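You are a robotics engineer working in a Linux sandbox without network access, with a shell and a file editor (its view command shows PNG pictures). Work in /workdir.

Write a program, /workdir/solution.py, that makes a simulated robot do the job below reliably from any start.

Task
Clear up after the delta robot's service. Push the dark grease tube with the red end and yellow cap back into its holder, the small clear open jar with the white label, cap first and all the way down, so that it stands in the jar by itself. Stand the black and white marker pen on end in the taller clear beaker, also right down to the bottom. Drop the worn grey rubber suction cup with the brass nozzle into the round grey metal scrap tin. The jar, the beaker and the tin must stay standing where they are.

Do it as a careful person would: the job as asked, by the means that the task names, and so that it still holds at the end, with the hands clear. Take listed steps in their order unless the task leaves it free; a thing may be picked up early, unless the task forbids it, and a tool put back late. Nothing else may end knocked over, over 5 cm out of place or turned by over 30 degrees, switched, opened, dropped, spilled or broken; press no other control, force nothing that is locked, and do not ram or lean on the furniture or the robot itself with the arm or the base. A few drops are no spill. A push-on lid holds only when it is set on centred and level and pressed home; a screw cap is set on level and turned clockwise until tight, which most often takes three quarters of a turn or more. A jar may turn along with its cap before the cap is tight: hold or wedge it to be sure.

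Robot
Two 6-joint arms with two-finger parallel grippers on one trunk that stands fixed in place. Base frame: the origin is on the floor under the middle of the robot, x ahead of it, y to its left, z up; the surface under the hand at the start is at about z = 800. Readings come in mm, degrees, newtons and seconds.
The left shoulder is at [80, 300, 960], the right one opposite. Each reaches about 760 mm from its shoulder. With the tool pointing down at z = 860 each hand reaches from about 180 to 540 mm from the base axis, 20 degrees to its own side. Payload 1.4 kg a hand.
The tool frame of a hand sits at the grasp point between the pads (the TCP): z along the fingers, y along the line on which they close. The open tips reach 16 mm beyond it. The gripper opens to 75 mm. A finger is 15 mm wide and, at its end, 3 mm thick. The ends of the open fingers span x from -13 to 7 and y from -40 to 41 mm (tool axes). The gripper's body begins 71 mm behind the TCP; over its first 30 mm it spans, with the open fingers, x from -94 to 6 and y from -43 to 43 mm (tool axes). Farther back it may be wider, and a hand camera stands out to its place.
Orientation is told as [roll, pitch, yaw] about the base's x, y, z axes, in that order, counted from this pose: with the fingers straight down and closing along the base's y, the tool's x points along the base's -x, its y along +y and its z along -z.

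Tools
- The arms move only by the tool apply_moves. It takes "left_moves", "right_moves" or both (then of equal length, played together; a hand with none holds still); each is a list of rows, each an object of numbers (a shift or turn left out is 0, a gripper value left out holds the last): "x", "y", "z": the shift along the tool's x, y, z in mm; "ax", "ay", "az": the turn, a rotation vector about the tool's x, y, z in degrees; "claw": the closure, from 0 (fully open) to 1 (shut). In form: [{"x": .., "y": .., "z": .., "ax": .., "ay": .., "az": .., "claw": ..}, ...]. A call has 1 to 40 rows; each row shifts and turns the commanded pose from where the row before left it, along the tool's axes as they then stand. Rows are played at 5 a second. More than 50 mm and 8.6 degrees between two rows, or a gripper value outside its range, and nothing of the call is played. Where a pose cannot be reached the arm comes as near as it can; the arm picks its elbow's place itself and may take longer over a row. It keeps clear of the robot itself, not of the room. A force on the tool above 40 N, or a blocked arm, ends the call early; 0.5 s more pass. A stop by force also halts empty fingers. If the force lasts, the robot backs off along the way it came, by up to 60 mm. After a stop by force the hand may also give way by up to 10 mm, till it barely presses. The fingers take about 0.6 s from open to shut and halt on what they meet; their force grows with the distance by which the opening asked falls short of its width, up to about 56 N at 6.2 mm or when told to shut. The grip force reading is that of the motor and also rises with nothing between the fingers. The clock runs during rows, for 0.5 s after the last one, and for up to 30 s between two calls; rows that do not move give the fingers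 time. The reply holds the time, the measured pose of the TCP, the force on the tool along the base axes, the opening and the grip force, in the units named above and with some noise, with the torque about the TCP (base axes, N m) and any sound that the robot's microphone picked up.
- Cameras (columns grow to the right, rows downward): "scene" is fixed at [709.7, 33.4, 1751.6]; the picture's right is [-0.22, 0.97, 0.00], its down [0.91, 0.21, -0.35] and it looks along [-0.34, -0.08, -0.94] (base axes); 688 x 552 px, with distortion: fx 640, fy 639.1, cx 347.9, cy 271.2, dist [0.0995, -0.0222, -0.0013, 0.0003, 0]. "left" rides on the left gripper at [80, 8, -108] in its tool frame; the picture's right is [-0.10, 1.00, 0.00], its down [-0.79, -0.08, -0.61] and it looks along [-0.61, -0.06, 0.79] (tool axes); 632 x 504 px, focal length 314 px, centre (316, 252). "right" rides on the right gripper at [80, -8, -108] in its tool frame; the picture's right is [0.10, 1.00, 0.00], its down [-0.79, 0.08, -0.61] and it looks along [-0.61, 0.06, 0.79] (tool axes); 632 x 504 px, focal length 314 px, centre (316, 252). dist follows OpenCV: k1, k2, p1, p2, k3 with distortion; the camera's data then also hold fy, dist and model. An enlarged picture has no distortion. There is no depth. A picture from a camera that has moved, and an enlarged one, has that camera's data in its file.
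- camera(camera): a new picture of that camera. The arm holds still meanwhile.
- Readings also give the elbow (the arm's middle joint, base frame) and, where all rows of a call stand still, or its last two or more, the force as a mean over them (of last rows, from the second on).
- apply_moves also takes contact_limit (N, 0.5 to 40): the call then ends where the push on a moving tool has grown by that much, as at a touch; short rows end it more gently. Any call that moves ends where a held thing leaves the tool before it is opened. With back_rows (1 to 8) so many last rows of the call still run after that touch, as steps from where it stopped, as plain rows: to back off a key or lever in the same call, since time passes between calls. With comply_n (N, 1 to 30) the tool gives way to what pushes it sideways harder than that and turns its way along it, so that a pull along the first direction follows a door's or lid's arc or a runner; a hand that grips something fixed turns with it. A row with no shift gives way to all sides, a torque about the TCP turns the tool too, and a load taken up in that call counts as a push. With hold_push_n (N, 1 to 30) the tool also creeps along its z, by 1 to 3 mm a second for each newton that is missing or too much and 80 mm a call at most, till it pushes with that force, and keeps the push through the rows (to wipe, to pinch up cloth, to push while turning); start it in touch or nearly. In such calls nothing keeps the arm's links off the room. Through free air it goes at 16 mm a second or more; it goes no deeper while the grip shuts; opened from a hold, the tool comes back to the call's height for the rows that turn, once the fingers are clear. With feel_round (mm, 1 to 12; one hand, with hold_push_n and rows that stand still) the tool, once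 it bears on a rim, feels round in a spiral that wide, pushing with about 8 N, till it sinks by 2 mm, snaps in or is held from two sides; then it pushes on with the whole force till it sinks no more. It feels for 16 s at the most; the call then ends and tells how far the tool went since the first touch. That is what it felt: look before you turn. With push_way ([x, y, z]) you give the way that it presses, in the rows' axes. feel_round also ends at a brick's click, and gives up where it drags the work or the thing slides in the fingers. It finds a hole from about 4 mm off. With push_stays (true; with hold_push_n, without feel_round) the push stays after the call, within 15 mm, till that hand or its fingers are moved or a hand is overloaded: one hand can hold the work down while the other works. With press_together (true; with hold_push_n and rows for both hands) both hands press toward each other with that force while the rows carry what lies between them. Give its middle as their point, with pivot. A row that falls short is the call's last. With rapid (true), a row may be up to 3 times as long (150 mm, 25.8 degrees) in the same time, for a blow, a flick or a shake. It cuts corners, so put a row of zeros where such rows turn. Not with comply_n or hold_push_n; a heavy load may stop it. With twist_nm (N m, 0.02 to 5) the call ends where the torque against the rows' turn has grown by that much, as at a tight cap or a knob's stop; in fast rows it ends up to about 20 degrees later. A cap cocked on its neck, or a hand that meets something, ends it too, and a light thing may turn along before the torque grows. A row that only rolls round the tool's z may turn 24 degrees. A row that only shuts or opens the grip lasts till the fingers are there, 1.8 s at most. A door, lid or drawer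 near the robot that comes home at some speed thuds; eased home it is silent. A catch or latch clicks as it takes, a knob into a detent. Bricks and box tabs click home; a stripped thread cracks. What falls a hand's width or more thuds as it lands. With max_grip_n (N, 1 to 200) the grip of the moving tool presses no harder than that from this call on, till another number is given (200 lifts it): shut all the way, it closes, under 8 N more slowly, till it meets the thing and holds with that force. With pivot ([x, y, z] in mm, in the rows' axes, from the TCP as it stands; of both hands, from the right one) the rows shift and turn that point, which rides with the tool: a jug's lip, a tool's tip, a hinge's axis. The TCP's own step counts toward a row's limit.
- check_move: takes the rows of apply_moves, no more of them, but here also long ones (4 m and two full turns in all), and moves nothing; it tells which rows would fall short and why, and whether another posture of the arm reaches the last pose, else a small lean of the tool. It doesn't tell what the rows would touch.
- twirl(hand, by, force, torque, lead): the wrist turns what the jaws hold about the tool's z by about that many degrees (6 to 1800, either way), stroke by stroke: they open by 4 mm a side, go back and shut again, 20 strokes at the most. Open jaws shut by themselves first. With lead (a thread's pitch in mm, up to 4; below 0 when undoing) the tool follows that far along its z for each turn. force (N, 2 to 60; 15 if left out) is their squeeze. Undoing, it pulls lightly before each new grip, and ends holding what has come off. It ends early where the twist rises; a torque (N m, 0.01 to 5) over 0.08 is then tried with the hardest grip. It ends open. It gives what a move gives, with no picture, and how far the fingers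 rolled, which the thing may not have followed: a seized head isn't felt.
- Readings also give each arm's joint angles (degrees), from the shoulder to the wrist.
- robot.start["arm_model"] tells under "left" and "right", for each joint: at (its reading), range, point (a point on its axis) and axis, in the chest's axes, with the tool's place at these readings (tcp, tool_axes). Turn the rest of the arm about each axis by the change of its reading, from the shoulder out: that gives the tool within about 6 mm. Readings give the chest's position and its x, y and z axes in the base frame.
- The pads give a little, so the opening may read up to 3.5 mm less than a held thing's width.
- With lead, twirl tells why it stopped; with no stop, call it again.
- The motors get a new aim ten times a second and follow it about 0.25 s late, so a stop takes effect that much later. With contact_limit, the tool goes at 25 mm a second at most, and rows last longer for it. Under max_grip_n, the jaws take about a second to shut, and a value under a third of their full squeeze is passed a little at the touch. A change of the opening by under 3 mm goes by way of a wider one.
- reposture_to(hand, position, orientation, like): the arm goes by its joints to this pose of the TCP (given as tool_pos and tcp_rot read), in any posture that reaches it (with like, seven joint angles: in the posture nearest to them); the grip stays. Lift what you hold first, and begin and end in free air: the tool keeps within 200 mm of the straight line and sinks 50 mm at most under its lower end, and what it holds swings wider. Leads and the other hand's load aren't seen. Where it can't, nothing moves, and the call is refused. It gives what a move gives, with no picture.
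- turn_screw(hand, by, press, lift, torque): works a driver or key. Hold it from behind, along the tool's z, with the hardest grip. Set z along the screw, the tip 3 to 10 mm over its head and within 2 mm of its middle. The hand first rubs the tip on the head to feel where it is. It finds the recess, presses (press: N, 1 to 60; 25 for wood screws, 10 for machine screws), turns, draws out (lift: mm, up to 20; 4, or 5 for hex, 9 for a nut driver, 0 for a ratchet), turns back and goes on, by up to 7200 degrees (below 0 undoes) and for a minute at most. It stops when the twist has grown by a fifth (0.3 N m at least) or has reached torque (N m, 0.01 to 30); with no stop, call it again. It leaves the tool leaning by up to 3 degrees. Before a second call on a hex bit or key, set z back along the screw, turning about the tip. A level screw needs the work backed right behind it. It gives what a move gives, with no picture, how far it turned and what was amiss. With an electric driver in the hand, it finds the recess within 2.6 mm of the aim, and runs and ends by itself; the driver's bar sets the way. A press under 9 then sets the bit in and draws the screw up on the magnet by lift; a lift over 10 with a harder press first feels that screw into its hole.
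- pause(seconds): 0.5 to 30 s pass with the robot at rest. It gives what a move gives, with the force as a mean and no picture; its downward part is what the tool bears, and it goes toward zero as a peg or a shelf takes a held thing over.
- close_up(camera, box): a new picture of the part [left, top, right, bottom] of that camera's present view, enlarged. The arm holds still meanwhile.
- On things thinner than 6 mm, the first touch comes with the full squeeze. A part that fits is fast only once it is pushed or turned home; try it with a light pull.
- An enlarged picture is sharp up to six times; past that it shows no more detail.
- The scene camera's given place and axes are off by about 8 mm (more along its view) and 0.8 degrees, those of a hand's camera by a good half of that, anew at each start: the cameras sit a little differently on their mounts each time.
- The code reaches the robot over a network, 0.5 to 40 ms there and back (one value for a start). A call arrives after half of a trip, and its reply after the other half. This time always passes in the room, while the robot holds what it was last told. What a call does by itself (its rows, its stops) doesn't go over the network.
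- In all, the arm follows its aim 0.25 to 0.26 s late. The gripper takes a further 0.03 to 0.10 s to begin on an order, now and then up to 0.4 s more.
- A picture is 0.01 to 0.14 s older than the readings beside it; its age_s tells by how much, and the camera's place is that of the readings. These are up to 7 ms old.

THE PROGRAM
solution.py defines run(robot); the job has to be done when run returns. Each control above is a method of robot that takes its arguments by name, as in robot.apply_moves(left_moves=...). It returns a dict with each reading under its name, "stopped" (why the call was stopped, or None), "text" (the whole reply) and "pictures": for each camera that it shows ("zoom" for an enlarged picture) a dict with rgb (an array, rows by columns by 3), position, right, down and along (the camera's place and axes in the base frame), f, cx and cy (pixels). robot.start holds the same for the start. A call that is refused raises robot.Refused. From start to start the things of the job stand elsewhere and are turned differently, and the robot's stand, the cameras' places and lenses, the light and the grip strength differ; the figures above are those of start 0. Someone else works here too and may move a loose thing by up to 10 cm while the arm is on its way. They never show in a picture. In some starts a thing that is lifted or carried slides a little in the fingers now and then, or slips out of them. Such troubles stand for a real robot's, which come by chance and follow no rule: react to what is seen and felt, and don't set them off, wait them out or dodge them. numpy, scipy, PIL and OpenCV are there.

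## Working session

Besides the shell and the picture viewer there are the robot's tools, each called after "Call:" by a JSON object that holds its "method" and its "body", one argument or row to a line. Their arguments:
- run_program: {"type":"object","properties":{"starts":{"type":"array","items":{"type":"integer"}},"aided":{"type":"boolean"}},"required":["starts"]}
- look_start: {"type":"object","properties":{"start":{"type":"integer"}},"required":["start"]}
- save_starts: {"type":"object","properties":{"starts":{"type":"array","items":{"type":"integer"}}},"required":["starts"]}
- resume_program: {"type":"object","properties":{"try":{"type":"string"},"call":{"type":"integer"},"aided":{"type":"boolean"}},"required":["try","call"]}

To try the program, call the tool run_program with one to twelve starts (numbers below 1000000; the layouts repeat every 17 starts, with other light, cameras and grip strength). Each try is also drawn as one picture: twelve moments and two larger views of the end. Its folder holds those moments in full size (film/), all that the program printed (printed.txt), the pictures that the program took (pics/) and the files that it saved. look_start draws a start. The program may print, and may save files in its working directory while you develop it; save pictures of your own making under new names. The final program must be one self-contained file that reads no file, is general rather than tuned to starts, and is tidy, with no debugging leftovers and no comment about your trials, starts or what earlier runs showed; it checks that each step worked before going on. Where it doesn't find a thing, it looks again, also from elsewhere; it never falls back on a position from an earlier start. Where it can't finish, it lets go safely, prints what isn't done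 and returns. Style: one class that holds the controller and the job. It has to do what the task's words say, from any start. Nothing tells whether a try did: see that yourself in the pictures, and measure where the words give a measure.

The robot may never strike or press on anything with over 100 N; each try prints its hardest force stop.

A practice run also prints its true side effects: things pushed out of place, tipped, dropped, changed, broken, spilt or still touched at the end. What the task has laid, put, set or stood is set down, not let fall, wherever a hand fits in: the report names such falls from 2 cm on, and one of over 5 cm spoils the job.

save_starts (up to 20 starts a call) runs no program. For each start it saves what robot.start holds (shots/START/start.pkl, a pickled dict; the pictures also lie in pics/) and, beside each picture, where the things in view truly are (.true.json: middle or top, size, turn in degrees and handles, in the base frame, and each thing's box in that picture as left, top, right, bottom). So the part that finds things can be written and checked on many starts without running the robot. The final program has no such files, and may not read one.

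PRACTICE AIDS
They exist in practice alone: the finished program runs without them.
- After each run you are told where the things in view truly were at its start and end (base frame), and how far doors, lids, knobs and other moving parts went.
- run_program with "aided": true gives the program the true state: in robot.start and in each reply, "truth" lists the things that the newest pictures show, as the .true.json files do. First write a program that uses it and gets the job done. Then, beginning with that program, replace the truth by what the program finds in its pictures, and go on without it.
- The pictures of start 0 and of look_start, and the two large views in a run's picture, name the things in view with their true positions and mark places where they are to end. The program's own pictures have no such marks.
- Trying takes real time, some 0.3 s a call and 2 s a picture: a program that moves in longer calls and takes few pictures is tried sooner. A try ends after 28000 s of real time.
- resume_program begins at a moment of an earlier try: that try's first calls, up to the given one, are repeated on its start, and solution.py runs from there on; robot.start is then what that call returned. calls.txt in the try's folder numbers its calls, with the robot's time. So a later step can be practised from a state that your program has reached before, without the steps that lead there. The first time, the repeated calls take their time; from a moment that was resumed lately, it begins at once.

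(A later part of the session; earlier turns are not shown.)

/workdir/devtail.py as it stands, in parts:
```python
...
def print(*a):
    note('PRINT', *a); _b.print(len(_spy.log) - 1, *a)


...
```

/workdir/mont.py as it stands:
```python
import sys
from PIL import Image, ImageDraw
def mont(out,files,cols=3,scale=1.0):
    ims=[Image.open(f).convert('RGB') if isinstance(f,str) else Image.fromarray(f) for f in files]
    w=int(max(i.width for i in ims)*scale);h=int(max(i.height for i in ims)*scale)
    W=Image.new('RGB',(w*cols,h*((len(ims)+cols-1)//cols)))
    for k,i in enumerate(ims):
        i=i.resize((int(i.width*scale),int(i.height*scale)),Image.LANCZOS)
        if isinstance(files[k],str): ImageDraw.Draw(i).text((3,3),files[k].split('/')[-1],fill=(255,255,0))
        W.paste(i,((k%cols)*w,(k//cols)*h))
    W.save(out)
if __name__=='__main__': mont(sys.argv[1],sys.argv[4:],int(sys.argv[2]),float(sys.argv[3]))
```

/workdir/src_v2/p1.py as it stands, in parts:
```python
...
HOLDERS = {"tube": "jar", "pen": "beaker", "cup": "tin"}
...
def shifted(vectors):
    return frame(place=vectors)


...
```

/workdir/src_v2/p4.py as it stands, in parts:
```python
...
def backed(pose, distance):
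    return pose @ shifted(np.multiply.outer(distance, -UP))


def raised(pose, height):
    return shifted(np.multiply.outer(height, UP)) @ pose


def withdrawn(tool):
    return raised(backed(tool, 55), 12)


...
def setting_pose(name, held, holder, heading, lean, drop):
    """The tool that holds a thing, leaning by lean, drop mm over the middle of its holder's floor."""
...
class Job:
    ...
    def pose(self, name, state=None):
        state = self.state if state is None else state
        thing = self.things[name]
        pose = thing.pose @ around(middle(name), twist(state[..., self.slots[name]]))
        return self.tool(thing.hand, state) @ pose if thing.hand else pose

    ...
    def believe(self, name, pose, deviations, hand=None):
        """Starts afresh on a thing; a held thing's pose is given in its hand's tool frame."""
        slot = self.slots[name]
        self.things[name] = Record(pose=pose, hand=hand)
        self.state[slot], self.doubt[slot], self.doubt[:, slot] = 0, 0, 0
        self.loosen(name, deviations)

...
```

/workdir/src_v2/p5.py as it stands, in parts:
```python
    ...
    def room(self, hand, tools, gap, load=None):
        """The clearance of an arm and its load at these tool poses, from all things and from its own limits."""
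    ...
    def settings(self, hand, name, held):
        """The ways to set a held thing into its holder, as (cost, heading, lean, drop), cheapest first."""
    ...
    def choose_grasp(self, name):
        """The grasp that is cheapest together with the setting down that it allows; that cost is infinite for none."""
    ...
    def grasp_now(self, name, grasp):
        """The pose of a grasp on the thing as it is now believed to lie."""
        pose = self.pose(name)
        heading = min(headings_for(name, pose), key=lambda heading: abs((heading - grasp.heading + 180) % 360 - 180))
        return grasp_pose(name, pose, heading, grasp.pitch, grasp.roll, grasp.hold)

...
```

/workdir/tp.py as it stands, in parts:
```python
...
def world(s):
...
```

```bash
cd /workdir && cat src/p4.py
```

```text
# Grasps

def headings_for(name, pose):
    """The headings from which level fingers can close on a thing."""
    if abs(pose[2, 2]) < 0.8:
        return bearing(pose[:3, 2]) + np.arange(0, 360, 15 if name == "cup" else 180)
    return bearing(pose[:3, 0]) + np.arange(0, 360, 90) if name == "tube" else np.arange(0, 360, 15)


def grasp_pose(name, pose, heading, pitch, roll, hold):
    """The tool round a thing, hold mm along its axis, with the fingertips just off what it rests on."""
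    spot = apply(pose, np.multiply.outer(hold, UP))
    tool = shifted(spot) @ about("z", heading) @ about("x", roll) @ pointing(0, pitch)
    tips = apply(tool, [[6, 0, 15], [-4, 0, 15]])[..., 2].min(-1) - abs(tool[..., 2, 1]) * profile(name)[1].max() * 0.8
    return backed(tool, np.maximum(max(lowest(name, pose), TABLE) + 2 - tips, 0) / -tool[..., 2, 2])


def width_in(name, held):
    """The width between the pads of a thing that lies at this pose in the tool frame."""
    z, wide, thick = profile(name)
    back = inv(held)
    wide, thick = (np.interp(back[2, 3], z, half) for half in (wide, thick))
    return 42.0 if name == "cup" else 2 * np.hypot(wide * back[0, 1], thick * back[1, 1])


def backed(pose, distance):
    return pose @ shifted(np.multiply.outer(distance, -UP))


def raised(pose, height):
    return shifted(np.multiply.outer(height, UP)) @ pose


def withdrawn(tool):
    return raised(backed(tool, 55), 12)


def centred(name, held):
    """A thing's pose in the tool frame once the fingers have drawn it squarely between them."""
    if name == "cup":
        return shifted([0, -apply(held, middle(name))[1], 0]) @ held
    crossing = apply(held, UP * inv(held)[2, 3])
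    squared = turned(np.degrees(np.cross(held[:3, 2], unit(held[:3, 2] * [1, 0, 1]))))
    return shifted([0, -crossing[1], 0]) @ around(crossing, squared) @ held


def foot_of(name, held):
    """The point of a held thing that goes over the middle of its holder, and the way up from it, in the tool frame."""
    if name == "cup":
        return apply(held, middle(name)), -UP
    if name == "pen" and inv(held)[2, 3] < length(name) / 2:
        return apply(held, UP * length(name)), -held[:3, 2]
    return held[:3, 3], held[:3, 2]


def setting_pose(name, held, holder, heading, lean, drop):
    """The tool that holds a thing, leaning by lean, drop mm over the middle of its holder's floor."""
    foot, up = foot_of(name, held)
    ahead = unit(np.cross([0, 1, 0], up))
    tool = about("z", heading) @ about("y", lean) @ frame(np.array([ahead, np.cross(up, ahead), up]))
    place = holder[:3, 3] - apply(tool, foot)
    place[..., 2] = holder[2, 3] + FLOOR + drop - lowest(name, tool @ held)
    return shifted(place) @ tool


def poses_inside(name, holder):
    """The poses that the tube or the pen may take in its holder, and the deviations round them."""
    if name == "tube":
        poses, deviations = about("z", np.arange(0, 180, 30)), (4, 4, 2, 4, 4, 10)
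    else:
        poses = np.r_[np.eye(4)[None], about("z", np.arange(0, 360, 45)) @ shifted([-11, 0, 3]) @ about("y", 21)]
        poses, deviations = np.r_[poses, poses @ around(middle(name), about("x", 180))], (6, 6, 2, 5, 5, 1)
    return shifted(holder[:3, 3] + UP * FLOOR) @ poses, deviations


def stands_inside(name, pose, holder):
    """Whether a thing at this pose stands on its holder's floor: the tube on its cap, the pen on either end."""
    ends = apply(pose, np.outer([0, length(name)], UP)) - holder[:3, 3]
    foot = ends[ends[:, 2].argmin() if name == "pen" else 0]
    return foot[2] < FLOOR + 15 and np.linalg.norm(foot[:2]) < profile(HOLDERS[name])[1, 0] and abs(pose[2, 2]) > 0.8


def crowding(room):
    """The cost of little clearance."""
    return np.maximum(22 - room, 0) ** 2 / 15


def other_hand(hand):
    return "left" if hand == "right" else "right"


def grid(*choices):
    """All combinations of the choices, as one array for each."""
    return [axis.ravel() for axis in np.meshgrid(*choices)]


# Surroundings

def panel_in(view, camera):
    """The pose of the end of the control panel's dark top, found by the light rim round it."""
    sheet = inv(camera) @ shifted([600, -260, TABLE + PANEL.height])
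    steps, half = np.linspace(-1, 1, 30), PANEL.width / 2
    sides = [np.c_[half * steps, 0 * steps], *(np.c_[half * side + 0 * steps, 80 * (steps - 1)] for side in (1, -1))]
    points = np.pad(np.concatenate(sides), ((0, 0), (0, 1)))
    inward = np.repeat([[0, -1, 0], [-1, 0, 0], [1, 0, 0]], len(steps), 0)
    kinds = np.full(2 * len(points), DARK)
    edges = edges_of("panel", np.r_[points, points - PANEL.rim * inward], np.r_[inward, -inward], kinds)
    patch = cut_out(view, sheet, 340, 2.0)
    fits = [(*slide(patch, sheet @ turn, edges, 160), turn) for turn in about("z", np.arange(-4, 5))]
    _, shift, turn = max(fits, key=lambda fit: fit[0])
    return camera @ sheet @ shifted(shift) @ turn


def distance_to_panel(points):
    """How far points, given in the panel's axes, are from its case and from the field of its keys."""
    beyond = np.stack([np.abs(points[..., 0]) - PANEL.width / 2, points[..., 1], points[..., 2]], -1)
    return np.min([np.linalg.norm(np.maximum(beyond - corner, 0), axis=-1) for corner in PANEL.corners], 0)


def trays_in(view, camera, things):
    """A map of the distances to the red and blue trays."""
    view = Record(**{**vars(view), "free": cv2.erode(view.free, np.ones((7, 7)))})
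    for name, pose in things.items():
        cover(view, placed(inv(camera) @ pose, filling(name)), 16)
    coloured = view.free * tray_coloured(cv2.GaussianBlur(view.rgb, (0, 0), 1))
    x, y = MAP_CORNER[:, None, None] + MAP_CELL * np.indices(MAP_SHAPE)
    where = pixels(view, apply(inv(camera), np.stack([x, y, np.full(x.shape, TABLE + TRAY_HEIGHT - 7)], -1)))
    marked = cv2.remap(coloured, where.astype(np.float32), None, cv2.INTER_NEAREST)
    marked, free = cv2.morphologyEx(marked, cv2.MORPH_OPEN, np.ones((3, 3))), np.ones(x.shape, np.uint8)
    for hull in map(cv2.convexHull, cv2.findContours(marked, cv2.RETR_EXTERNAL, cv2.CHAIN_APPROX_SIMPLE)[0]):
        if hull[:, 0, 1].min() > 5 and cv2.contourArea(hull) > 200:
            cv2.fillConvexPoly(free, hull, 0)
    return MAP_CELL * np.clip(cv2.distanceTransform(free, cv2.DIST_L2, 5) - 1, 0, 100)


def dark_spot(view, tin):
    """The radius of the largest dark spot on the light floor of the tin, whose pose is given in the camera's axes."""
    patch = cut_out(view, tin @ shifted(UP * FLOOR), 70, 1.0)
    y, x = np.mgrid[-70:71, -70:71]
    floor = np.stack([x, y, np.full(x.shape, FLOOR)], -1).reshape(-1, 3)
    seen = (np.hypot(x, y) < 41) & (patch.free > 0) & ~hides("tin", inv(tin)[:3, 3], floor).reshape(x.shape)
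    grey = patch.rgb.mean(2)
    light = np.median(grey[np.hypot(x, y) > 65]) + np.percentile(np.r_[grey[seen], 0], 90)
    dark = seen & (grey < 0.35 * light)
    _, labels, sizes, _ = cv2.connectedComponentsWithStats((~dark).astype(np.uint8))
    nozzle = sizes[labels, cv2.CC_STAT_AREA] < 300
    return cv2.distanceTransform((dark | nozzle).astype(np.uint8), cv2.DIST_L2, 5).max()


class Job:
    """The controller: what it knows of the robot and the things, how it looks and moves, and the job itself."""

    def __init__(self, robot):
        self.robot = robot
        self.troubles = RuntimeError, np.linalg.LinAlgError, robot.Refused
        start = robot.start
        self.arms = {hand: make_arm(start["arm_model"][hand], np.array(start["chest position"])) for hand in HANDS}
        blocks = {"scene": (np.zeros(6), SCENE_ERRORS), **{name: (np.zeros(6), np.ones(6)) for name in SHAPES},
                  **{(hand, part): errors for hand in HANDS for part, errors in ARM_ERRORS.items()}}
        self.slots = {key: slice(6 * i, 6 * i + 6) for i, key in enumerate(blocks)}
        self.state = np.concatenate([mean for mean, _ in blocks.values()])
        self.doubt = np.diag(np.concatenate([deviation for _, deviation in blocks.values()]) ** 2)
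        self.things, self.taken_from, self.put_away = {}, {}, set()
        self.reading, self.gap, self.last_gap, self.gripping = {}, {}, {}, {}
        self.tried = {hand: [] for hand in HANDS}
        self.panel = self.trays = None
        self.read(start)
        self.aim = dict(self.reading)
        self.lenses = {camera: make_view(picture) for camera, picture in start["pictures"].items()}
        self.mounts = {hand: inv(self.reading[hand]) @ self.lenses[hand].given for hand in HANDS}

    # What is believed

    def read(self, reply):
        """Takes in a reply's readings; what is known of a tool's play fades as it moves."""
        for hand in HANDS:
            turn = Rotation.from_euler("xyz", reply[hand + "_tcp_rot"], degrees=True).as_matrix() @ DOWNWARD
            reading = frame(turn, reply[hand + "_tool_pos"])
            shift, angle = apart(self.reading.get(hand, reading), reading)
            kept, slot = np.exp(-shift / 150 - angle / 40), self.slots[hand, "play"]
            self.state[slot] *= kept
            self.doubt[slot] *= kept
            self.doubt[:, slot] *= kept
            self.doubt[slot, slot] += np.diag(np.square(ARM_ERRORS["play"][1])) * (1 - kept ** 2)
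            self.reading[hand], self.gap[hand] = reading, reply[hand + "_finger_gap"]
            self.gripping[hand] = self.gap[hand] > 1.5 and reply[hand + "_finger_force"] > 5

    def tool(self, hand, state=None, reading=None):
        """Where the tool truly is when it reads so."""
        arm, state = self.arms[hand], self.state if state is None else state
        foot, zeros, give, play = (state[..., self.slots[hand, part]] for part in ("foot", "zeros", "give", "play"))
        angles = solve(arm, self.reading[hand] if reading is None else reading)
        bent = tool_at(arm, angles + zeros + give * torques(arm, angles))
        return around(arm.points[0], twist(foot)) @ bent @ twist(play)

    def reading_for(self, hand, pose):
        """What the tool reads when it truly is at this pose."""
        reading = pose
        for _ in range(3):
            reading = reading @ inv(self.tool(hand, reading=reading)) @ pose
        return reading

    def camera(self, camera, state=None):
        state = self.state if state is None else state
        if camera == "scene":
            return self.lenses[camera].given @ twist(state[..., self.slots[camera]])
        return self.tool(camera, state) @ self.mounts[camera] @ twist(state[..., self.slots[camera, "mount"]])

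    def pose(self, name, state=None):
        state = self.state if state is None else state
        thing = self.things[name]
        pose = thing.pose @ around(middle(name), twist(state[..., self.slots[name]]))
        return self.tool(thing.hand, state) @ pose if thing.hand else pose

    def in_camera(self, camera, name, state):
        pose = self.tool(camera, state) if name == "fingers" else self.pose(name, state)
        return inv(self.camera(camera, state)) @ pose

    def holding(self, name):
        """The hand that holds a thing, or None."""
        return self.things[name].hand if name in self.things else None

    def load(self, hand):
        """The name of what this hand holds and its pose in the tool frame, or None."""
        for name, thing in self.things.items():
            if thing.hand == hand:
                return name, inv(self.tool(hand)) @ self.pose(name)
        return None

    def free_hands(self):
        return [hand for hand in HANDS if not self.load(hand)]

    def believe(self, name, pose, deviations, hand=None):
        """Starts afresh on a thing; a held thing's pose is given in its hand's tool frame."""
        slot = self.slots[name]
        self.things[name] = Record(pose=pose, hand=hand)
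        self.state[slot], self.doubt[slot], self.doubt[:, slot] = 0, 0, 0
        self.loosen(name, deviations)

    def loosen(self, name, deviations):
        slot = self.slots[name]
        self.doubt[slot, slot] += own_axes(name, self.things[name].pose, deviations)

    def linearise(self, view, name, pose, state):
        """How a thing should lie off this pose in a camera, how that varies with the state, and its covariance."""
        probes = state + 0.01 * np.eye(len(state) + 1, len(state), -1)
        offsets = untwist(around(-middle(name), inv(pose) @ self.in_camera(view.camera, name, probes)))
        slopes = (offsets[1:] - offsets[0]).T / 0.01
        unmodelled = np.eye(6) * 0.01 if name == "fingers" else np.eye(6) * 0.12 + sight_doubt(name, pose)
        return offsets[0], slopes, slopes @ self.doubt @ slopes.T + unmodelled

    def absorb(self, view, name, found, gate=30):
        """Takes a match into the filter, unless it is too far from what is believed."""
        state = self.state
        for _ in range(3):
            offset, slopes, spread = self.linearise(view, name, found.pose, state)
            offset = offset + slopes @ (self.state - state)
            firmness = np.linalg.inv(spread)
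            left = np.linalg.inv(found.firmness + firmness)
            change = left @ (found.pull - found.firmness @ offset)
            gain = self.doubt @ slopes.T @ firmness
            state = self.state + gain @ change
        if change @ firmness @ change + (offset + change) @ found.firmness @ (offset + change) > gate:
            return False
        self.state, self.doubt = state, self.doubt - gain @ (spread - left) @ gain.T
        self.doubt = (self.doubt + self.doubt.T) / 2
        return True

    # Looking

    def picture(self, camera, name=None):
        """A new view, enlarged round a thing if one is named, with the robot masked out."""
        if name:
            lens, centre = self.lenses[camera], apply(self.in_camera(camera, name, self.state), middle(name))
            size = np.array(lens.free.shape[::-1])
            half = size / 2 * np.clip((extent(name) + 40) * lens.f / max(centre[2], 1) / (size[1] / 2), 0.2, 1)
            spot = np.clip(pixels(lens, centre), half, size - half)
            box = [int(edge) for edge in np.r_[spot - half, spot + half]]
            view = make_view(self.robot.close_up(camera=camera, box=box)["pictures"]["zoom"])
        else:
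            view = make_view(self.robot.camera(camera=camera)["pictures"][camera])
        return self.masked(view, camera)

    def masked(self, view, camera):
        """The view with what the arms and hands hide marked as not free."""
        view.camera = camera
        if camera in HANDS:
            self.reading[camera] = view.given @ inv(self.mounts[camera])
        for hand, arm in self.arms.items():
            tool = self.tool(hand)
            if hand == camera:
                parts = [placed(tool, part) for part in hand_parts(self.gap[hand])[:4]]
            else:
                parts = arm_parts(arm, solve(arm, tool), self.gap[hand])
            for part in parts:
                cover(view, placed(inv(self.camera(camera)), part), 1 if hand == camera else 6)
        return view

    def screens(self, view, name):
        """The other things, which may hide this one, as (name, pose in the camera's axes)."""
        others = [(other, self.pose(other)) for other in self.things if other not in (name, "beaker")]
        return [(other, inv(self.camera(view.camera)) @ pose) for other, pose in others + [("panel", self.panel)]]

    def fit(self, view, name, leeway=None):
        """Matches a thing round where it is believed to be, with more leeway if given."""
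        expected = self.in_camera(view.camera, name, self.state)
        spread = self.linearise(view, name, expected, self.state)[2]
        if leeway is not None:
            spread = spread + own_axes(name, self.things[name].pose, leeway)
        return match(view, name, expected, spread, [] if name == "fingers" else self.screens(view, name))

    def learn(self, view, skip=()):
        """Refines the beliefs from all things that show clearly in a view, the clearest first."""
        fits = {name: self.fit(view, name) for name in self.things if name not in skip}
        clear = [name for name, found in fits.items() if found.seen > 0.5 and found.score > GOOD[name] + 0.05]
        for name in sorted(clear, key=lambda name: -fits[name].seen * (fits[name].score - GOOD[name])):
            self.absorb(view, name, fits[name], gate=20)

    def check(self, view, name):
        """Tells whether a thing is "there", has "moved" a little, is "gone", or is "hidden" in this view."""
        leeway = (8, 1, 8, 2, 10, 2) if self.things[name].hand else (12, 12, 0.5, 0.5, 0.5, 8)
        near, wide = self.fit(view, name), self.fit(view, name, leeway)
        better = wide.seen > 0.35 and wide.score > max(near.score + 0.1, GOOD[name] + 0.05)
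        if not better and near.seen > 0.25 and near.score > GOOD[name] and self.absorb(view, name, near):
            return "there"
        if wide.seen > 0.35 and wide.score > GOOD[name] + 0.05:
            self.loosen(name, np.multiply(leeway, 2))
            self.absorb(view, name, wide, gate=np.inf)
            return "moved"
        missing = near.score < GOOD[name] * (1 if view.camera == "scene" else 0.6)
        return "gone" if missing and near.seen > (0.3 if self.holding(name) else 0.6) else "hidden"

    def candidates(self, view, name, poses, deviations, scaled=True):
        """Matches a thing round each of these poses, at a free scale or not; gives the plausible fits, best first."""
        camera, screens, ranked = self.camera(view.camera), self.screens(view, name), []
        for pose in poses:
            expected = inv(camera) @ pose
            doubt = own_axes(name, pose, deviations) + scaled * sight_doubt(name, expected)
            found = match(view, name, expected, doubt, screens)
            if found.seen > 0.35 and found.score > GOOD[name] * 0.8:
                ranked.append((found.score * found.seen ** 0.3, camera @ found.pose))
        return sorted(ranked, key=lambda entry: -entry[0])

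    def confirm(self, camera, name, pose, deviations):
        """Believes a thing to be at a pose if an enlarged picture bears that out."""
        self.believe(name, pose, deviations)
        view = self.picture(camera, name)
        expected = self.in_camera(camera, name, self.state)
        doubt = own_axes(name, pose, np.minimum(deviations, (4, 4, 4, 8, 8, 8))) + sight_doubt(name, expected)
        found = match(view, name, expected, doubt, self.screens(view, name))
        if found.seen > 0.6 and found.score > GOOD[name] and self.absorb(view, name, found, gate=np.inf):
            return True
        del self.things[name]
        return False

    def is_plausible(self, view, name, pose):
        """Whether a match is neither in a holder's place, nor in the panel's, nor a part of a tray."""
        spot = apply(pose, middle(name))
        for holder in self.things.keys() & HOLDERS.values():
            if np.linalg.norm((spot - self.pose(holder)[:3, 3])[:2]) < profile(holder)[1, 0]:
                return False
        if name in HOLDERS and is_tray(view, name, inv(self.camera(view.camera)) @ pose):
            return False
        return distance_to_panel(apply(inv(self.panel), spot)) > 0

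    def find(self, view, name):
        """Searches the whole workspace in a view for a thing at rest."""
        self.things.pop(name, None)
        ranked = []
        for poses in resting(name):
            places = sweep(view, self.camera(view.camera), name, poses)
            places = islice((pose for pose in places if self.is_plausible(view, name, pose)), 5)
            fits = self.candidates(view, name, places, (2, 2, 0.3, 0.7, 0.7, 7))
            ranked += [(score, pose) for score, pose in fits if self.is_plausible(view, name, pose)]
            if ranked and max(score for score, _ in ranked) > GOOD[name] + 0.15:
                break
        for _, pose in sorted(ranked, key=lambda entry: -entry[0])[:3]:
            level = 0.3 if abs(pose[2, 2]) > 0.95 or name == "pen" else 5
            if self.confirm(view.camera, name, settled(name, pose), (40, 40, level, level, level, 10)):
                return True
        return False
```

```bash
cd /workdir && cat tp.py && cat lib.py && cat devtail.py && cat ed.py && cat sh.sh && ls runs | tail -20
```

```text
from lib import *
def true_pose(t):
    n=NAMES[t['name']]; c=np.array(t['centre'],float)
    R=about('z',t['yaw']+180)@about('y',90) if n=='pen' else about('z',t['yaw'])
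    return shifted(c)@R@shifted(-middle(n))
def world(s):
    st=pickle.load(open(f'shots/{s}/start.pkl','rb'))
    t=json.load(open(glob.glob(f'shots/{s}/pics/*scene.true.json')[0])); t=t if isinstance(t,list) else t['things']
    j=Job(Record(start=st)); v=j.masked(make_view(st['pictures']['scene']),'scene')
    for x in t:
        if x['name'] in NAMES: j.believe(NAMES[x['name']],true_pose(x),np.ones(6))
    j.panel=panel_in(v,j.camera("scene"))
    for n in list(j.things): j.check(v,n)
    j.panel=panel_in(v,j.camera('scene')); j.trays=trays_in(v,j.camera('scene'),{n:j.pose(n) for n in j.things})
    for h in HANDS: j.reading[h]=shifted([255, 280 * HANDS[h], 1020]) @ pointing(-35 * HANDS[h], 52)
    return j,v
if __name__=='__main__':
  for s in map(int,sys.argv[1:]):
    j,v=world(s); line=f'{s}:'
    for n,h in HOLDERS.items():
        t0=time.time()
        try:
            g=j.choose_grasp(n)[1]; w=j.settings(g.hand,n,g.held)[0]
            if n=='cup': line+=f' {n} {g.hand} c{g.cost:.0f} h{g.heading:.0f} p{g.pitch} {g.hold} g{g.gap:.0f} r{j.room(g.hand,backed(j.grasp_now(n,g),[0,25,70]),g.gap).min():.0f} -> c{w[0]:.0f} h{w[1]} l{w[2]} d{w[3]} ({time.time()-t0:.0f}s) |'
        except (RuntimeError,KeyError) as e: line+=f' {n} {e} |'
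        j.believe(n,raised(shifted(j.pose(h)[:3,3]),6),np.ones(6))
    print(line,flush=True)
import pickle,time,json,glob,sys,os
exec(''.join(open(f'/workdir/src/p{i}.py').read() for i in (1,2,3,4,5) if os.path.exists(f'/workdir/src/p{i}.py')))
from mont import mont
np.set_printoptions(precision=2,suppress=True,linewidth=170)
NAMES={'grease tube':'tube','nut jar':'jar','marker pen':'pen','water beaker':'beaker','worn suction cup':'cup','scrap tin':'tin'}
def centres(ts): return {NAMES[t['name']]:np.array(t['centre'],float) for t in ts if t['name'] in NAMES}
def overlay(view,things,scale=1):
    im=np.clip(view.rgb*150,0,255).astype(np.uint8)
    im[view.free==0]=im[view.free==0]//2+np.array([0,0,40],np.uint8)
    im=cv2.resize(im,None,fx=scale,fy=scale,interpolation=cv2.INTER_CUBIC)
    col=[(0,255,0),(255,0,255),(0,0,255),(0,255,255),(0,255,0)]
    for n,T in things.items():
        if apply(T,middle(n))[2]<20: continue
        e=edges_seen(n,T,0.02)
        for u,k in zip(pixels(view,apply(T,e.points)),e.kinds):
            if np.abs(u).max()<3000: cv2.circle(im,tuple(np.round(((u+.5)*scale-.5)*16).astype(int)),16,col[k],-1,cv2.LINE_AA,4)
    return im


# ---- development harness ----
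import pickle as _pickle, time as _time, traceback as _tb, builtins as _b
np.set_printoptions(precision=1, suppress=True, linewidth=200)
_NAMES = {'grease tube': 'tube', 'nut jar': 'jar', 'marker pen': 'pen', 'water beaker': 'beaker', 'worn suction cup': 'cup', 'scrap tin': 'tin'}
_lines = []
def note(*a): _lines.append(' '.join(str(x) for x in a))
def print(*a):
    note('PRINT', *a); _b.print(len(_spy.log) - 1, *a)


_last = [None]; _match = match
def match(*a):
    _last[0] = _match(*a); return _last[0]


class Spy:
    def __init__(s, robot):
        s.r = robot; s.Refused = robot.Refused; s.log = [('start', None, robot.start)]; s.truth = {}
        s.start = robot.start; s.take(robot.start)
    def take(s, o):
        for t in o.get('truth', []):
            if t['name'] in _NAMES: s.truth[_NAMES[t['name']]] = t
    def __getattr__(s, name):
        def call(**k):
            o = getattr(s.r, name)(**k); s.take(o)
            c = dict(o); c.pop('text', None)
            if o.get('pictures'):
                c['pictures'] = {a: {**p, 'rgb': None} for a, p in o['pictures'].items()}
            s.log.append((name, k, c)); n = len(s.log) - 1
            if name == 'apply_moves':
                h = 'left' if 'left_moves' in k else 'right'
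                extra = [l for l in o['text'].split('\n') if 'reach' in l or not l.startswith(('left', 'right', 'chest', 'time'))]
                note(f'#{n} move', h, len(k[h + '_moves']), 'rows t', o['time'], 'pos', np.array(o[h + '_tool_pos']), 'F', np.array(o[h + '_force']), 'gap', o[h + '_finger_gap'], o[h + '_finger_force'], o['stopped'] or '', extra or '')
            else: note(f'#{n}', name, k)
            return o
        return call


class Dev(Job):
    def err(s, name):
        t = _spy.truth.get(name)
        if t is None or name not in s.things: return ''
        p = s.pose(name)
        return f"err {apply(p, middle(name)) - t['centre']} tilt {np.degrees(np.arccos(np.clip(p[2, 2], -1, 1))):.0f}/{t['tilt']}"
    def fit(s, view, name, leeway=None):
        f = super().fit(view, name, leeway)
        if f.seen > 0.2: s.fits = getattr(s, 'fits', []) + [f"{name}{'+' if leeway else ''} {f.score:.2f}/{f.seen:.2f}"]
        return f
    def bring(s, name):
        try: super().bring(name)
        except s.troubles as e: print('TROUBLE', str(e)[:110]); raise
    def is_done(s, name):
        try: return super().is_done(name)
        except s.troubles as e: print('TROUBLE2', str(e)[:110]); raise
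    def check_load(s, hand, name):
        v = super().check_load(hand, name); h = s.load(hand)[1]; note('     HELD', name, apply(h, UP * inv(h)[2, 3]), round(inv(h)[2, 3])); return v
    def put_down(s, hand, name):
        print('PUTDOWN', name); super().put_down(hand, name)
    def flush(s):
        r = ' '.join(getattr(s, 'fits', [])); s.fits = []; return r
    def absorb(s, view, name, found, gate=30):
        r = super().absorb(view, name, found, gate)
        if not r: note('     gated', name)
        return r
    def learn(s, view, skip=()):
        super().learn(view, skip); note('     learn', view.camera, s.flush())
    def check(s, view, name):
        r = super().check(view, name); note('     check', view.camera, r, s.flush()[-60:], s.err(name)); return r
    def trace_slide(s, name, views):
        h = s.load(s.holding(name))[1]; super().trace_slide(name, views); s.flush()
        print('SLIDE', name, untwist(s.load(s.holding(name))[1] @ inv(h)), s.err(name))
    def confirm(s, camera, name, pose, dev):
        r = super().confirm(camera, name, pose, dev); note('     confirm', name, r, f'{_last[0].score:.2f}/{_last[0].seen:.2f}', apply(pose, middle(name)), s.err(name)); return r
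    def candidates(s, view, name, poses, dev, **k):
        r = super().candidates(view, name, poses, dev, **k); note('     cands', name, [(round(float(a), 2), *[int(v) for v in apply(p, middle(name))]) for a, p in r[:4]]); return r
    def is_inside(s, name):
        r = super().is_inside(name); note('INSIDE', name, r, s.err(name)); return r
    def pick(s, name, g):
        note('GRASP', name, {k: (round(float(v), 1) if k != 'hand' else v) for k, v in vars(g).items() if k != 'held'}, np.array(s.settings(g.hand, name, g.held)[:1]), s.err(name)); super().pick(name, g)
    def follow(s, hand, path, pace, *a, **k):
        try: super().follow(hand, path, pace, *a, **k)
        finally: note('     reached', hand, 'off', untwist(inv(path[-1]) @ s.tool(hand)), 'lead', untwist(inv(s.reading[hand]) @ s.aim[hand]))
    def release(s, hand, name):
        note('RELEASE', name, s.err(name), 'truth', _spy.truth.get(name, {}).get('centre'), 'holder', s.err(HOLDERS[name])); super().release(hand, name)


def run(robot):
    global _spy
    _spy = Spy(robot); t = _time.process_time()
    try:
        Dev(_spy).run()
    except Exception:
        note(_tb.format_exc()); _b.print(_tb.format_exc()[-900:])
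    _b.print('calls', len(_spy.log), 'cpu', round(_time.process_time() - t))
    open('notes.txt', 'w').write('\n'.join(_lines))
    _spy.log[0] = ('start', None, {**robot.start, 'pictures': {a: {**p, 'rgb': None} for a, p in robot.start['pictures'].items()}})
    _pickle.dump(_spy.log, open('log.pkl', 'wb'))
def sub(f,a,b):
    f=f'/workdir/src/{f}.py'; s=open(f).read(); assert s.count(a)==1,(f,a,s.count(a)); open(f,'w').write(s.replace(a,b))
def span(f,a,b,new):
    f=f'/workdir/src/{f}.py'; s=open(f).read(); assert s.count(a)==1,(a,s.count(a)); i=s.index(a); k=s.index(b,i) if b else len(s); open(f,'w').write(s[:i]+new+s[k:])
#!/bin/bash
# sh.sh run from to : notes between call numbers
awk -v a=$2 -v b=$3 '/^#/{n=substr($1,2)+0} n>=a&&n<=b' runs/$1/notes.txt | cut -c1-${4:-170}
013_start24
013_start26
014_start16
014_start27
014_start28
014_start29
014_start30
014_start31
015_start37
015_start38
015_start39
015_start40
015_start41
015_start42
015_start43
015_start44
015_start45
015_start46
015_start47
015_start48
```

```bash
cd /workdir && cat > t41.py <<'E'
from tp import *
for s in map(int,sys.argv[1:]):
    j,v=world(s); line=f'{s}:'
    for n,h in HOLDERS.items():
        if n=='cup':
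            t0=time.time()
            c,g=j.choose_grasp(n); w=j.settings(g.hand,n,g.held)[0]
            T=setting_pose(n,g.held,j.pose(h),*w[1:]); tilt=np.degrees(np.arccos(abs((T@g.held)[2,2])))
            r=j.room(g.hand,np.stack([T,withdrawn(T)]),42+14).min()
            line+=f' {g.hand} c{g.cost:.0f} h{g.heading:.0f} p{g.pitch} {g.hold} g{g.gap:.0f} r{j.room(g.hand,backed(j.grasp_now(n,g),[0,25,70]),g.gap).min():.0f} -> c{w[0]:.0f} h{w[1]} l{w[2]} d{w[3]} tilt {tilt:.0f} room {r:.0f} ({time.time()-t0:.0f}s)'
        j.believe(n,raised(shifted(j.pose(h)[:3,3]),6),np.ones(6))
    print(line,flush=True)
E
nproc; seq 0 16 | OMP_NUM_THREADS=1 xargs -P 4 -n 1 python3 t41.py | sort -n
```

```text
2Traceback (most recent call last):
Traceback (most recent call last):
  File "/workdir/t41.py", line 3, in <module>
    j,v=world(s); line=f'{s}:'
        ~~~~~^^^
  File "/workdir/t41.py", line 3, in <module>
    j,v=world(s); line=f'{s}:'
        ~~~~~^^^
  File "/workdir/tp.py", line 9, in world
    j=Job(Record(start=st)); v=j.masked(make_view(st['pictures']['scene']),'scene')
  File "<string>", line 836, in __init__
  File "/workdir/tp.py", line 9, in world
    j=Job(Record(start=st)); v=j.masked(make_view(st['pictures']['scene']),'scene')
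  File "<string>", line 836, in __init__
AttributeError: 'types.SimpleNamespace' object has no attribute 'Refused'
AttributeError: 'types.SimpleNamespace' object has no attribute 'Refused'
Traceback (most recent call last):
Traceback (most recent call last):
  File "/workdir/t41.py", line 3, in <module>
    j,v=world(s); line=f'{s}:'
        ~~~~~^^^
  File "/workdir/tp.py", line 9, in world
    j=Job(Record(start=st)); v=j.masked(make_view(st['pictures']['scene']),'scene')
  File "<string>", line 836, in __init__
AttributeError: 'types.SimpleNamespace' object has no attribute 'Refused'
  File "/workdir/t41.py", line 3, in <module>
    j,v=world(s); line=f'{s}:'
        ~~~~~^^^
  File "/workdir/tp.py", line 9, in world
    j=Job(Record(start=st)); v=j.masked(make_view(st['pictures']['scene']),'scene')
  File "<string>", line 836, in __init__
AttributeError: 'types.SimpleNamespace' object has no attribute 'Refused'
Traceback (most recent call last):
  File "/workdir/t41.py", line 3, in <module>
    j,v=world(s); line=f'{s}:'
        ~~~~~^^^
  File "/workdir/tp.py", line 9, in world
    j=Job(Record(start=st)); v=j.masked(make_view(st['pictures']['scene']),'scene')
  File "<string>", line 836, in __init__
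AttributeError: 'types.SimpleNamespace' object has no attribute 'Refused'
Traceback (most recent call last):
  File "/workdir/t41.py", line 3, in <module>
    j,v=world(s); line=f'{s}:'
        ~~~~~^^^
  File "/workdir/tp.py", line 9, in world
    j=Job(Record(start=st)); v=j.masked(make_view(st['pictures']['scene']),'scene')
  File "<string>", line 836, in __init__
AttributeError: 'types.SimpleNamespace' object has no attribute 'Refused'
Traceback (most recent call last):
  File "/workdir/t41.py", line 3, in <module>
    j,v=world(s); line=f'{s}:'
        ~~~~~^^^
  File "/workdir/tp.py", line 9, in world
    j=Job(Record(start=st)); v=j.masked(make_view(st['pictures']['scene']),'scene')
  File "<string>", line 836, in __init__
AttributeError: 'types.SimpleNamespace' object has no attribute 'Refused'
Traceback (most recent call last):
  File "/workdir/t41.py", line 3, in <module>
    j,v=world(s); line=f'{s}:'
        ~~~~~^^^
  File "/workdir/tp.py", line 9, in world
    j=Job(Record(start=st)); v=j.masked(make_view(st['pictures']['scene']),'scene')
  File "<string>", line 836, in __init__
AttributeError: 'types.SimpleNamespace' object has no attribute 'Refused'
Traceback (most recent call last):
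  File "/workdir/t41.py", line 3, in <module>
    j,v=world(s); line=f'{s}:'
        ~~~~~^^^
  File "/workdir/tp.py", line 9, in world
    j=Job(Record(start=st)); v=j.masked(make_view(st['pictures']['scene']),'scene')
  File "<string>", line 836, in __init__
AttributeError: 'types.SimpleNamespace' object has no attribute 'Refused'
Traceback (most recent call last):
  File "/workdir/t41.py", line 3, in <module>
    j,v=world(s); line=f'{s}:'
        ~~~~~^^^
  File "/workdir/tp.py", line 9, in world
    j=Job(Record(start=st)); v=j.masked(make_view(st['pictures']['scene']),'scene')
  File "<string>", line 836, in __init__
AttributeError: 'types.SimpleNamespace' object has no attribute 'Refused'
Traceback (most recent call last):
  File "/workdir/t41.py", line 3, in <module>
    j,v=world(s); line=f'{s}:'
        ~~~~~^^^
  File "/workdir/tp.py", line 9, in world
    j=Job(Record(start=st)); v=j.masked(make_view(st['pictures']['scene']),'scene')
  File "<string>", line 836, in __init__
AttributeError: 'types.SimpleNamespace' object has no attribute 'Refused'
Traceback (most recent call last):
  File "/workdir/t41.py", line 3, in <module>
    j,v=world(s); line=f'{s}:'
        ~~~~~^^^
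  File "/workdir/tp.py", line 9, in world
    j=Job(Record(start=st)); v=j.masked(make_view(st['pictures']['scene']),'scene')
  File "<string>", line 836, in __init__
AttributeError: 'types.SimpleNamespace' object has no attribute 'Refused'
Traceback (most recent call last):
  File "/workdir/t41.py", line 3, in <module>
    j,v=world(s); line=f'{s}:'
        ~~~~~^^^
  File "/workdir/tp.py", line 9, in world
    j=Job(Record(start=st)); v=j.masked(make_view(st['pictures']['scene']),'scene')
  File "<string>", line 836, in __init__
AttributeError: 'types.SimpleNamespace' object has no attribute 'Refused'
Traceback (most recent call last):
  File "/workdir/t41.py", line 3, in <module>
    j,v=world(s); line=f'{s}:'
        ~~~~~^^^
  File "/workdir/tp.py", line 9, in world
    j=Job(Record(start=st)); v=j.masked(make_view(st['pictures']['scene']),'scene')
  File "<string>", line 836, in __init__
AttributeError: 'types.SimpleNamespace' object has no attribute 'Refused'
Traceback (most recent call last):
  File "/workdir/t41.py", line 3, in <module>
    j,v=world(s); line=f'{s}:'
        ~~~~~^^^
  File "/workdir/tp.py", line 9, in world
    j=Job(Record(start=st)); v=j.masked(make_view(st['pictures']['scene']),'scene')
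  File "<string>", line 836, in __init__
AttributeError: 'types.SimpleNamespace' object has no attribute 'Refused'
Traceback (most recent call last):
  File "/workdir/t41.py", line 3, in <module>
    j,v=world(s); line=f'{s}:'
        ~~~~~^^^
  File "/workdir/tp.py", line 9, in world
    j=Job(Record(start=st)); v=j.masked(make_view(st['pictures']['scene']),'scene')
  File "<string>", line 836, in __init__
AttributeError: 'types.SimpleNamespace' object has no attribute 'Refused'
Traceback (most recent call last):
  File "/workdir/t41.py", line 3, in <module>
    j,v=world(s); line=f'{s}:'
        ~~~~~^^^
  File "/workdir/tp.py", line 9, in world
    j=Job(Record(start=st)); v=j.masked(make_view(st['pictures']['scene']),'scene')
  File "<string>", line 836, in __init__
AttributeError: 'types.SimpleNamespace' object has no attribute 'Refused'
```

```bash
cd /workdir && sed -i 's/Job(Record(start=st))/Job(Record(start=st,Refused=ValueError))/' tp.py && (seq 0 16 | OMP_NUM_THREADS=1 xargs -P 2 -n 1 python3 t41.py 2>&1 | sort -n | cut -c1-150 | head -30)
```

```text
0: right c14 h15 p40 30 g74 r18 -> c15 h40 l-70 d46 tilt 30 room 19 (2s)
1: right c15 h315 p40 30 g74 r18 -> c20 h40 l-70 d60 tilt 30 room 20 (3s)
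2: right c20 h345 p35 30 g64 r13 -> c16 h20 l-60 d46 tilt 25 room 19 (1s)
3: right c24 h30 p20 30 g64 r13 -> c18 h0 l-70 d46 tilt 50 room 22 (1s)
4: right c20 h30 p35 30 g64 r13 -> c16 h20 l-50 d46 tilt 15 room 16 (2s)
5: right c14 h15 p40 30 g74 r18 -> c16 h10 l-70 d46 tilt 30 room 20 (2s)
6: right c35 h120 p-30 30 g64 r10 -> c22 h20 l-70 d60 tilt 80 room 18 (1s)
7: left c23 h300 p50 30 g64 r12 -> c15 h10 l-70 d46 tilt 20 room 19 (4s)
8: right c14 h15 p40 30 g74 r18 -> c14 h20 l-70 d46 tilt 30 room 20 (4s)
9: right c17 h330 p50 30 g74 r18 -> c15 h30 l-70 d46 tilt 20 room 19 (2s)
10: right c14 h0 p40 30 g74 r18 -> c15 h10 l-70 d46 tilt 30 room 21 (2s)
11: left c16 h315 p45 30 g74 r18 -> c15 h0 l-70 d46 tilt 25 room 20 (3s)
12: right c14 h15 p40 30 g74 r18 -> c16 h0 l-70 d46 tilt 30 room 21 (2s)
13: right c16 h345 p50 30 g74 r18 -> c18 h40 l-70 d46 tilt 20 room 17 (1s)
14: right c26 h75 p20 30 g64 r11 -> c16 h40 l-60 d46 tilt 40 room 20 (1s)
15: right c17 h345 p50 30 g74 r17 -> c15 h20 l-70 d46 tilt 20 room 19 (2s)
16: right c19 h75 p20 30 g74 r17 -> c16 h20 l-70 d46 tilt 50 room 21 (2s)
```

```bash
cd /workdir && ls runs/015_start48 runs/015_start48/film | head -50; ls runs/015_start48/pics | tail -12; tail -30 runs/015_start48/notes.txt | cut -c1-200; cat shots/3/pics/*scene.true.json | head -c 2500
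```

```text
runs/015_start48:
calls.txt
film
film.png
log.pkl
notes.txt
pics
printed.txt
solution.py

runs/015_start48/film:
00_0s.png
01_19s.png
02_31s.png
03_51s.png
04_69s.png
05_78s.png
06_102s.png
07_114s.png
08_136s.png
09_165s.png
10_180s.png
11_182s.png
167_scene.json
167_scene.png
168_zoom.json
168_zoom.png
169_scene.json
169_scene.png
170_zoom.json
170_zoom.png
171_scene.json
171_scene.png
172_zoom.json
172_zoom.png
#143 move right 8 rows t 176.1 pos [ 577.1 -122.   928.4] F [ 3.6  0.9 -0.6] gap 61.0 0.0  
     reached right off [-1.2 -0.7  4.4  0.3 -0.2 -0.2] lead [-2.3  0.4 -3.6 -0.2 -0.1 -0.1]
#144 move right 17 rows t 180.1 pos [ 273.1 -280.3 1030. ] F [ 0.7 -1.3  2.5] gap 75.0 0.0  
     reached right off [-4.4 -1.2  0.1  0.4 -0.1 -0.5] lead [ 4.7  1.3 -0.6 -0.4  0.1  0.5]
#145 camera {'camera': 'scene'}
     check scene there jar 0.72/0.92 jar+ 0.72/0.92 err [-15.6   2.1   0. ] tilt 0/0
     check scene there tin 0.79/0.99 tin+ 0.79/0.99 err [-13.8   0.6   0.2] tilt 1/0
     check scene there beaker 0.82/1.00 beaker+ 0.83/1.00 err [-15.3   0.2  -0.3] tilt 0/0
#146 close_up {'camera': 'scene', 'box': [153, 161, 290, 271]}
INSIDE cup True err [-18.9  -4.4 -21.8] tilt 1/51
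#147 camera {'camera': 'scene'}
     check scene there jar 0.72/0.92 jar+ 0.72/0.92 err [-15.6   2.1   0. ] tilt 0/0
     check scene there tin 0.79/1.00 tin+ 0.79/1.00 err [-13.8   0.6   0.2] tilt 1/0
     check scene there beaker 0.84/1.00 beaker+ 0.84/1.00 err [-15.3   0.2  -0.3] tilt 0/0
#148 close_up {'camera': 'scene', 'box': [169, 247, 359, 400]}
     cands tube [(0.55, 465, 69, 879), (0.47, 464, 73, 878), (0.44, 465, 68, 879), (0.42, 469, 70, 879)]
INSIDE tube True err [-18.1   3.7   0.2] tilt 1/0
#149 camera {'camera': 'scene'}
     check scene there jar 0.70/0.93 jar+ 0.70/0.93 err [-15.6   2.1   0. ] tilt 0/0
     check scene there tin 0.79/1.00 tin+ 0.79/1.00 err [-13.8   0.6   0.2] tilt 1/0
     check scene there beaker 0.83/1.00 beaker+ 0.83/1.00 err [-15.3   0.1  -0.3] tilt 0/0
#150 close_up {'camera': 'scene', 'box': [215, 162, 380, 293]}
     cands pen [(0.72, 467, -94, 871), (0.68, 471, -100, 870), (0.65, 471, -101, 870), (0.52, 469, -98, 870)]
INSIDE pen True err [-16.2   1.5   0.4] tilt 179/90
#151 camera {'camera': 'scene'}
     check scene there jar 0.71/0.93 jar+ 0.71/0.93 err [-15.6   2.1   0. ] tilt 0/0
     check scene there tin 0.79/1.00 tin+ 0.79/1.00 err [-13.8   0.6   0.2] tilt 1/0
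     check scene there beaker 0.83/1.00 beaker+ 0.83/1.00 err [-15.3   0.1  -0.3] tilt 0/0
#152 close_up {'camera': 'scene', 'box': [153, 161, 290, 271]}
INSIDE cup True err [-18.8  -4.4 -21.8] tilt 1/51
{"time_s": 0.0, "things": [{"name": "grease tube", "centre": [420.0, 200.0, 875.0], "size": [48.0, 31.0, 150.0], "yaw": -90.0, "tilt": 0, "foot_top_z": [800.0, 950.0], "box": [445, 222, 480, 266]}, {"name": "nut jar", "centre": [480.0, 70.0, 834.0], "size": [72.0, 72.0, 68.0], "yaw": -90.0, "tilt": 0, "foot_top_z": [800.0, 868.0], "box": [391, 291, 431, 333]}, {"name": "worn suction cup", "centre": [579.0, -135.0, 823.0], "size": [52.0, 52.0, 46.0], "yaw": -68.0, "tilt": 0, "foot_top_z": [800.0, 846.0], "box": [323, 401, 352, 431]}, {"name": "scrap tin", "centre": [683.0, -10.0, 830.0], "size": [90.0, 88.0, 60.0], "yaw": -148.0, "tilt": 0, "foot_top_z": [800.0, 860.0], "box": [404, 406, 461, 466]}, {"name": "marker pen", "centre": [370.0, -70.0, 809.0], "size": [135.0, 20.0, 18.0], "yaw": -90.0, "tilt": 0, "foot_top_z": [800.0, 818.0], "box": [284, 278, 351, 317]}, {"name": "water beaker", "centre": [476.0, -103.0, 850.0], "size": [76.0, 74.0, 100.0], "yaw": 61.0, "tilt": 0, "foot_top_z": [800.0, 900.0], "box": [301, 324, 346, 372]}, {"name": "down key", "centre": [538.0, -292.0, 867.0], "handles": [[538.0, -292.0, 872.0]], "moves": "slides", "axis": [0.0, 0.0, -1.0], "now": -0.0, "shut_open": [0.0, 4.0], "box": [231, 430, 246, 445]}, {"name": "out key", "centre": [530.0, -385.0, 867.0], "handles": [[530.0, -385.0, 872.0]], "moves": "slides", "axis": [0.0, 0.0, -1.0], "now": -0.0, "shut_open": [0.0, 4.0], "box": [175, 455, 190, 470]}, {"name": "jog-left key", "centre": [574.0, -342.0, 867.0], "handles": [[574.0, -342.0, 872.0]], "moves": "slides", "axis": [0.0, 0.0, -1.0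], "now": -0.0, "shut_open": [0.0, 4.0], "box": [211, 466, 227, 482]}, {"name": "up key", "centre": [608.0, -292.0, 867.0], "handles": [[608.0, -292.0, 872.0]], "moves": "slides", "axis": [0.0, 0.0, -1.0], "now": -0.0, "shut_open": [0.0, 4.0], "box": [249, 470, 264, 486]}, {"name": "red reject tray", "centre": [590.0, 350.0, 815.0], "size": [135.0, 190.0, 30.0], "yaw": -93.0, "tilt": 0, "foot_top_z": [800.0, 830.0], "box": [515, 235, 640, 357]}, {"name": "jog-right key", "centre": [574.0, -428.0, 867.0], "handles": [[574.0, -428.0, 872.0]], "moves": "slides", "axis": [0.0, 0.0, -1.0], "now": -0.0, "shut_open": [0.0, 4.0], "box": [159, 495, 176, 512]}, {"name": "home key", "centre": [538.0, -480.0, 867.0], "handles": [[538.0, -480.0, 872.0]], "moves": "slides", "axis": [0.0, 0.0, -1.0], "now": -0.0, "shut_open": [0.0, 4.0], "box": [119, 490, 135, 507]}, {"name": "in key", "centre": [616.0, -
```

View /workdir/runs/015_start48/pics/172_zoom.png

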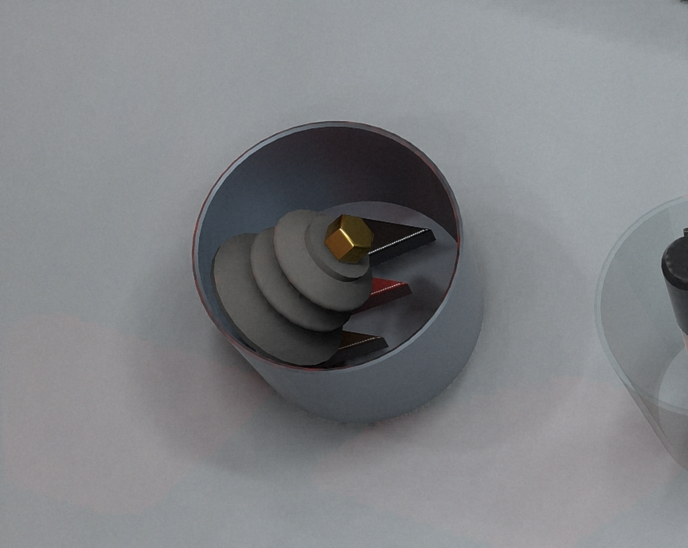

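```bash
cd /workdir && python3 - <<'E'
import glob,cv2,numpy as np
ims=[]
for d in sorted(glob.glob('runs/015_start*')):
    f=sorted(glob.glob(d+'/pics/*zoom.png'))[-1]
    im=cv2.imread(f); im=cv2.resize(im,(400,320)); cv2.putText(im,d[-2:],(5,25),0,0.8,(0,0,255),2); ims.append(im)
cv2.imwrite('tmp/ends015.png',np.vstack([np.hstack(ims[i:i+4]) for i in range(0,12,4)]))
E
```

```text
(no output)
```

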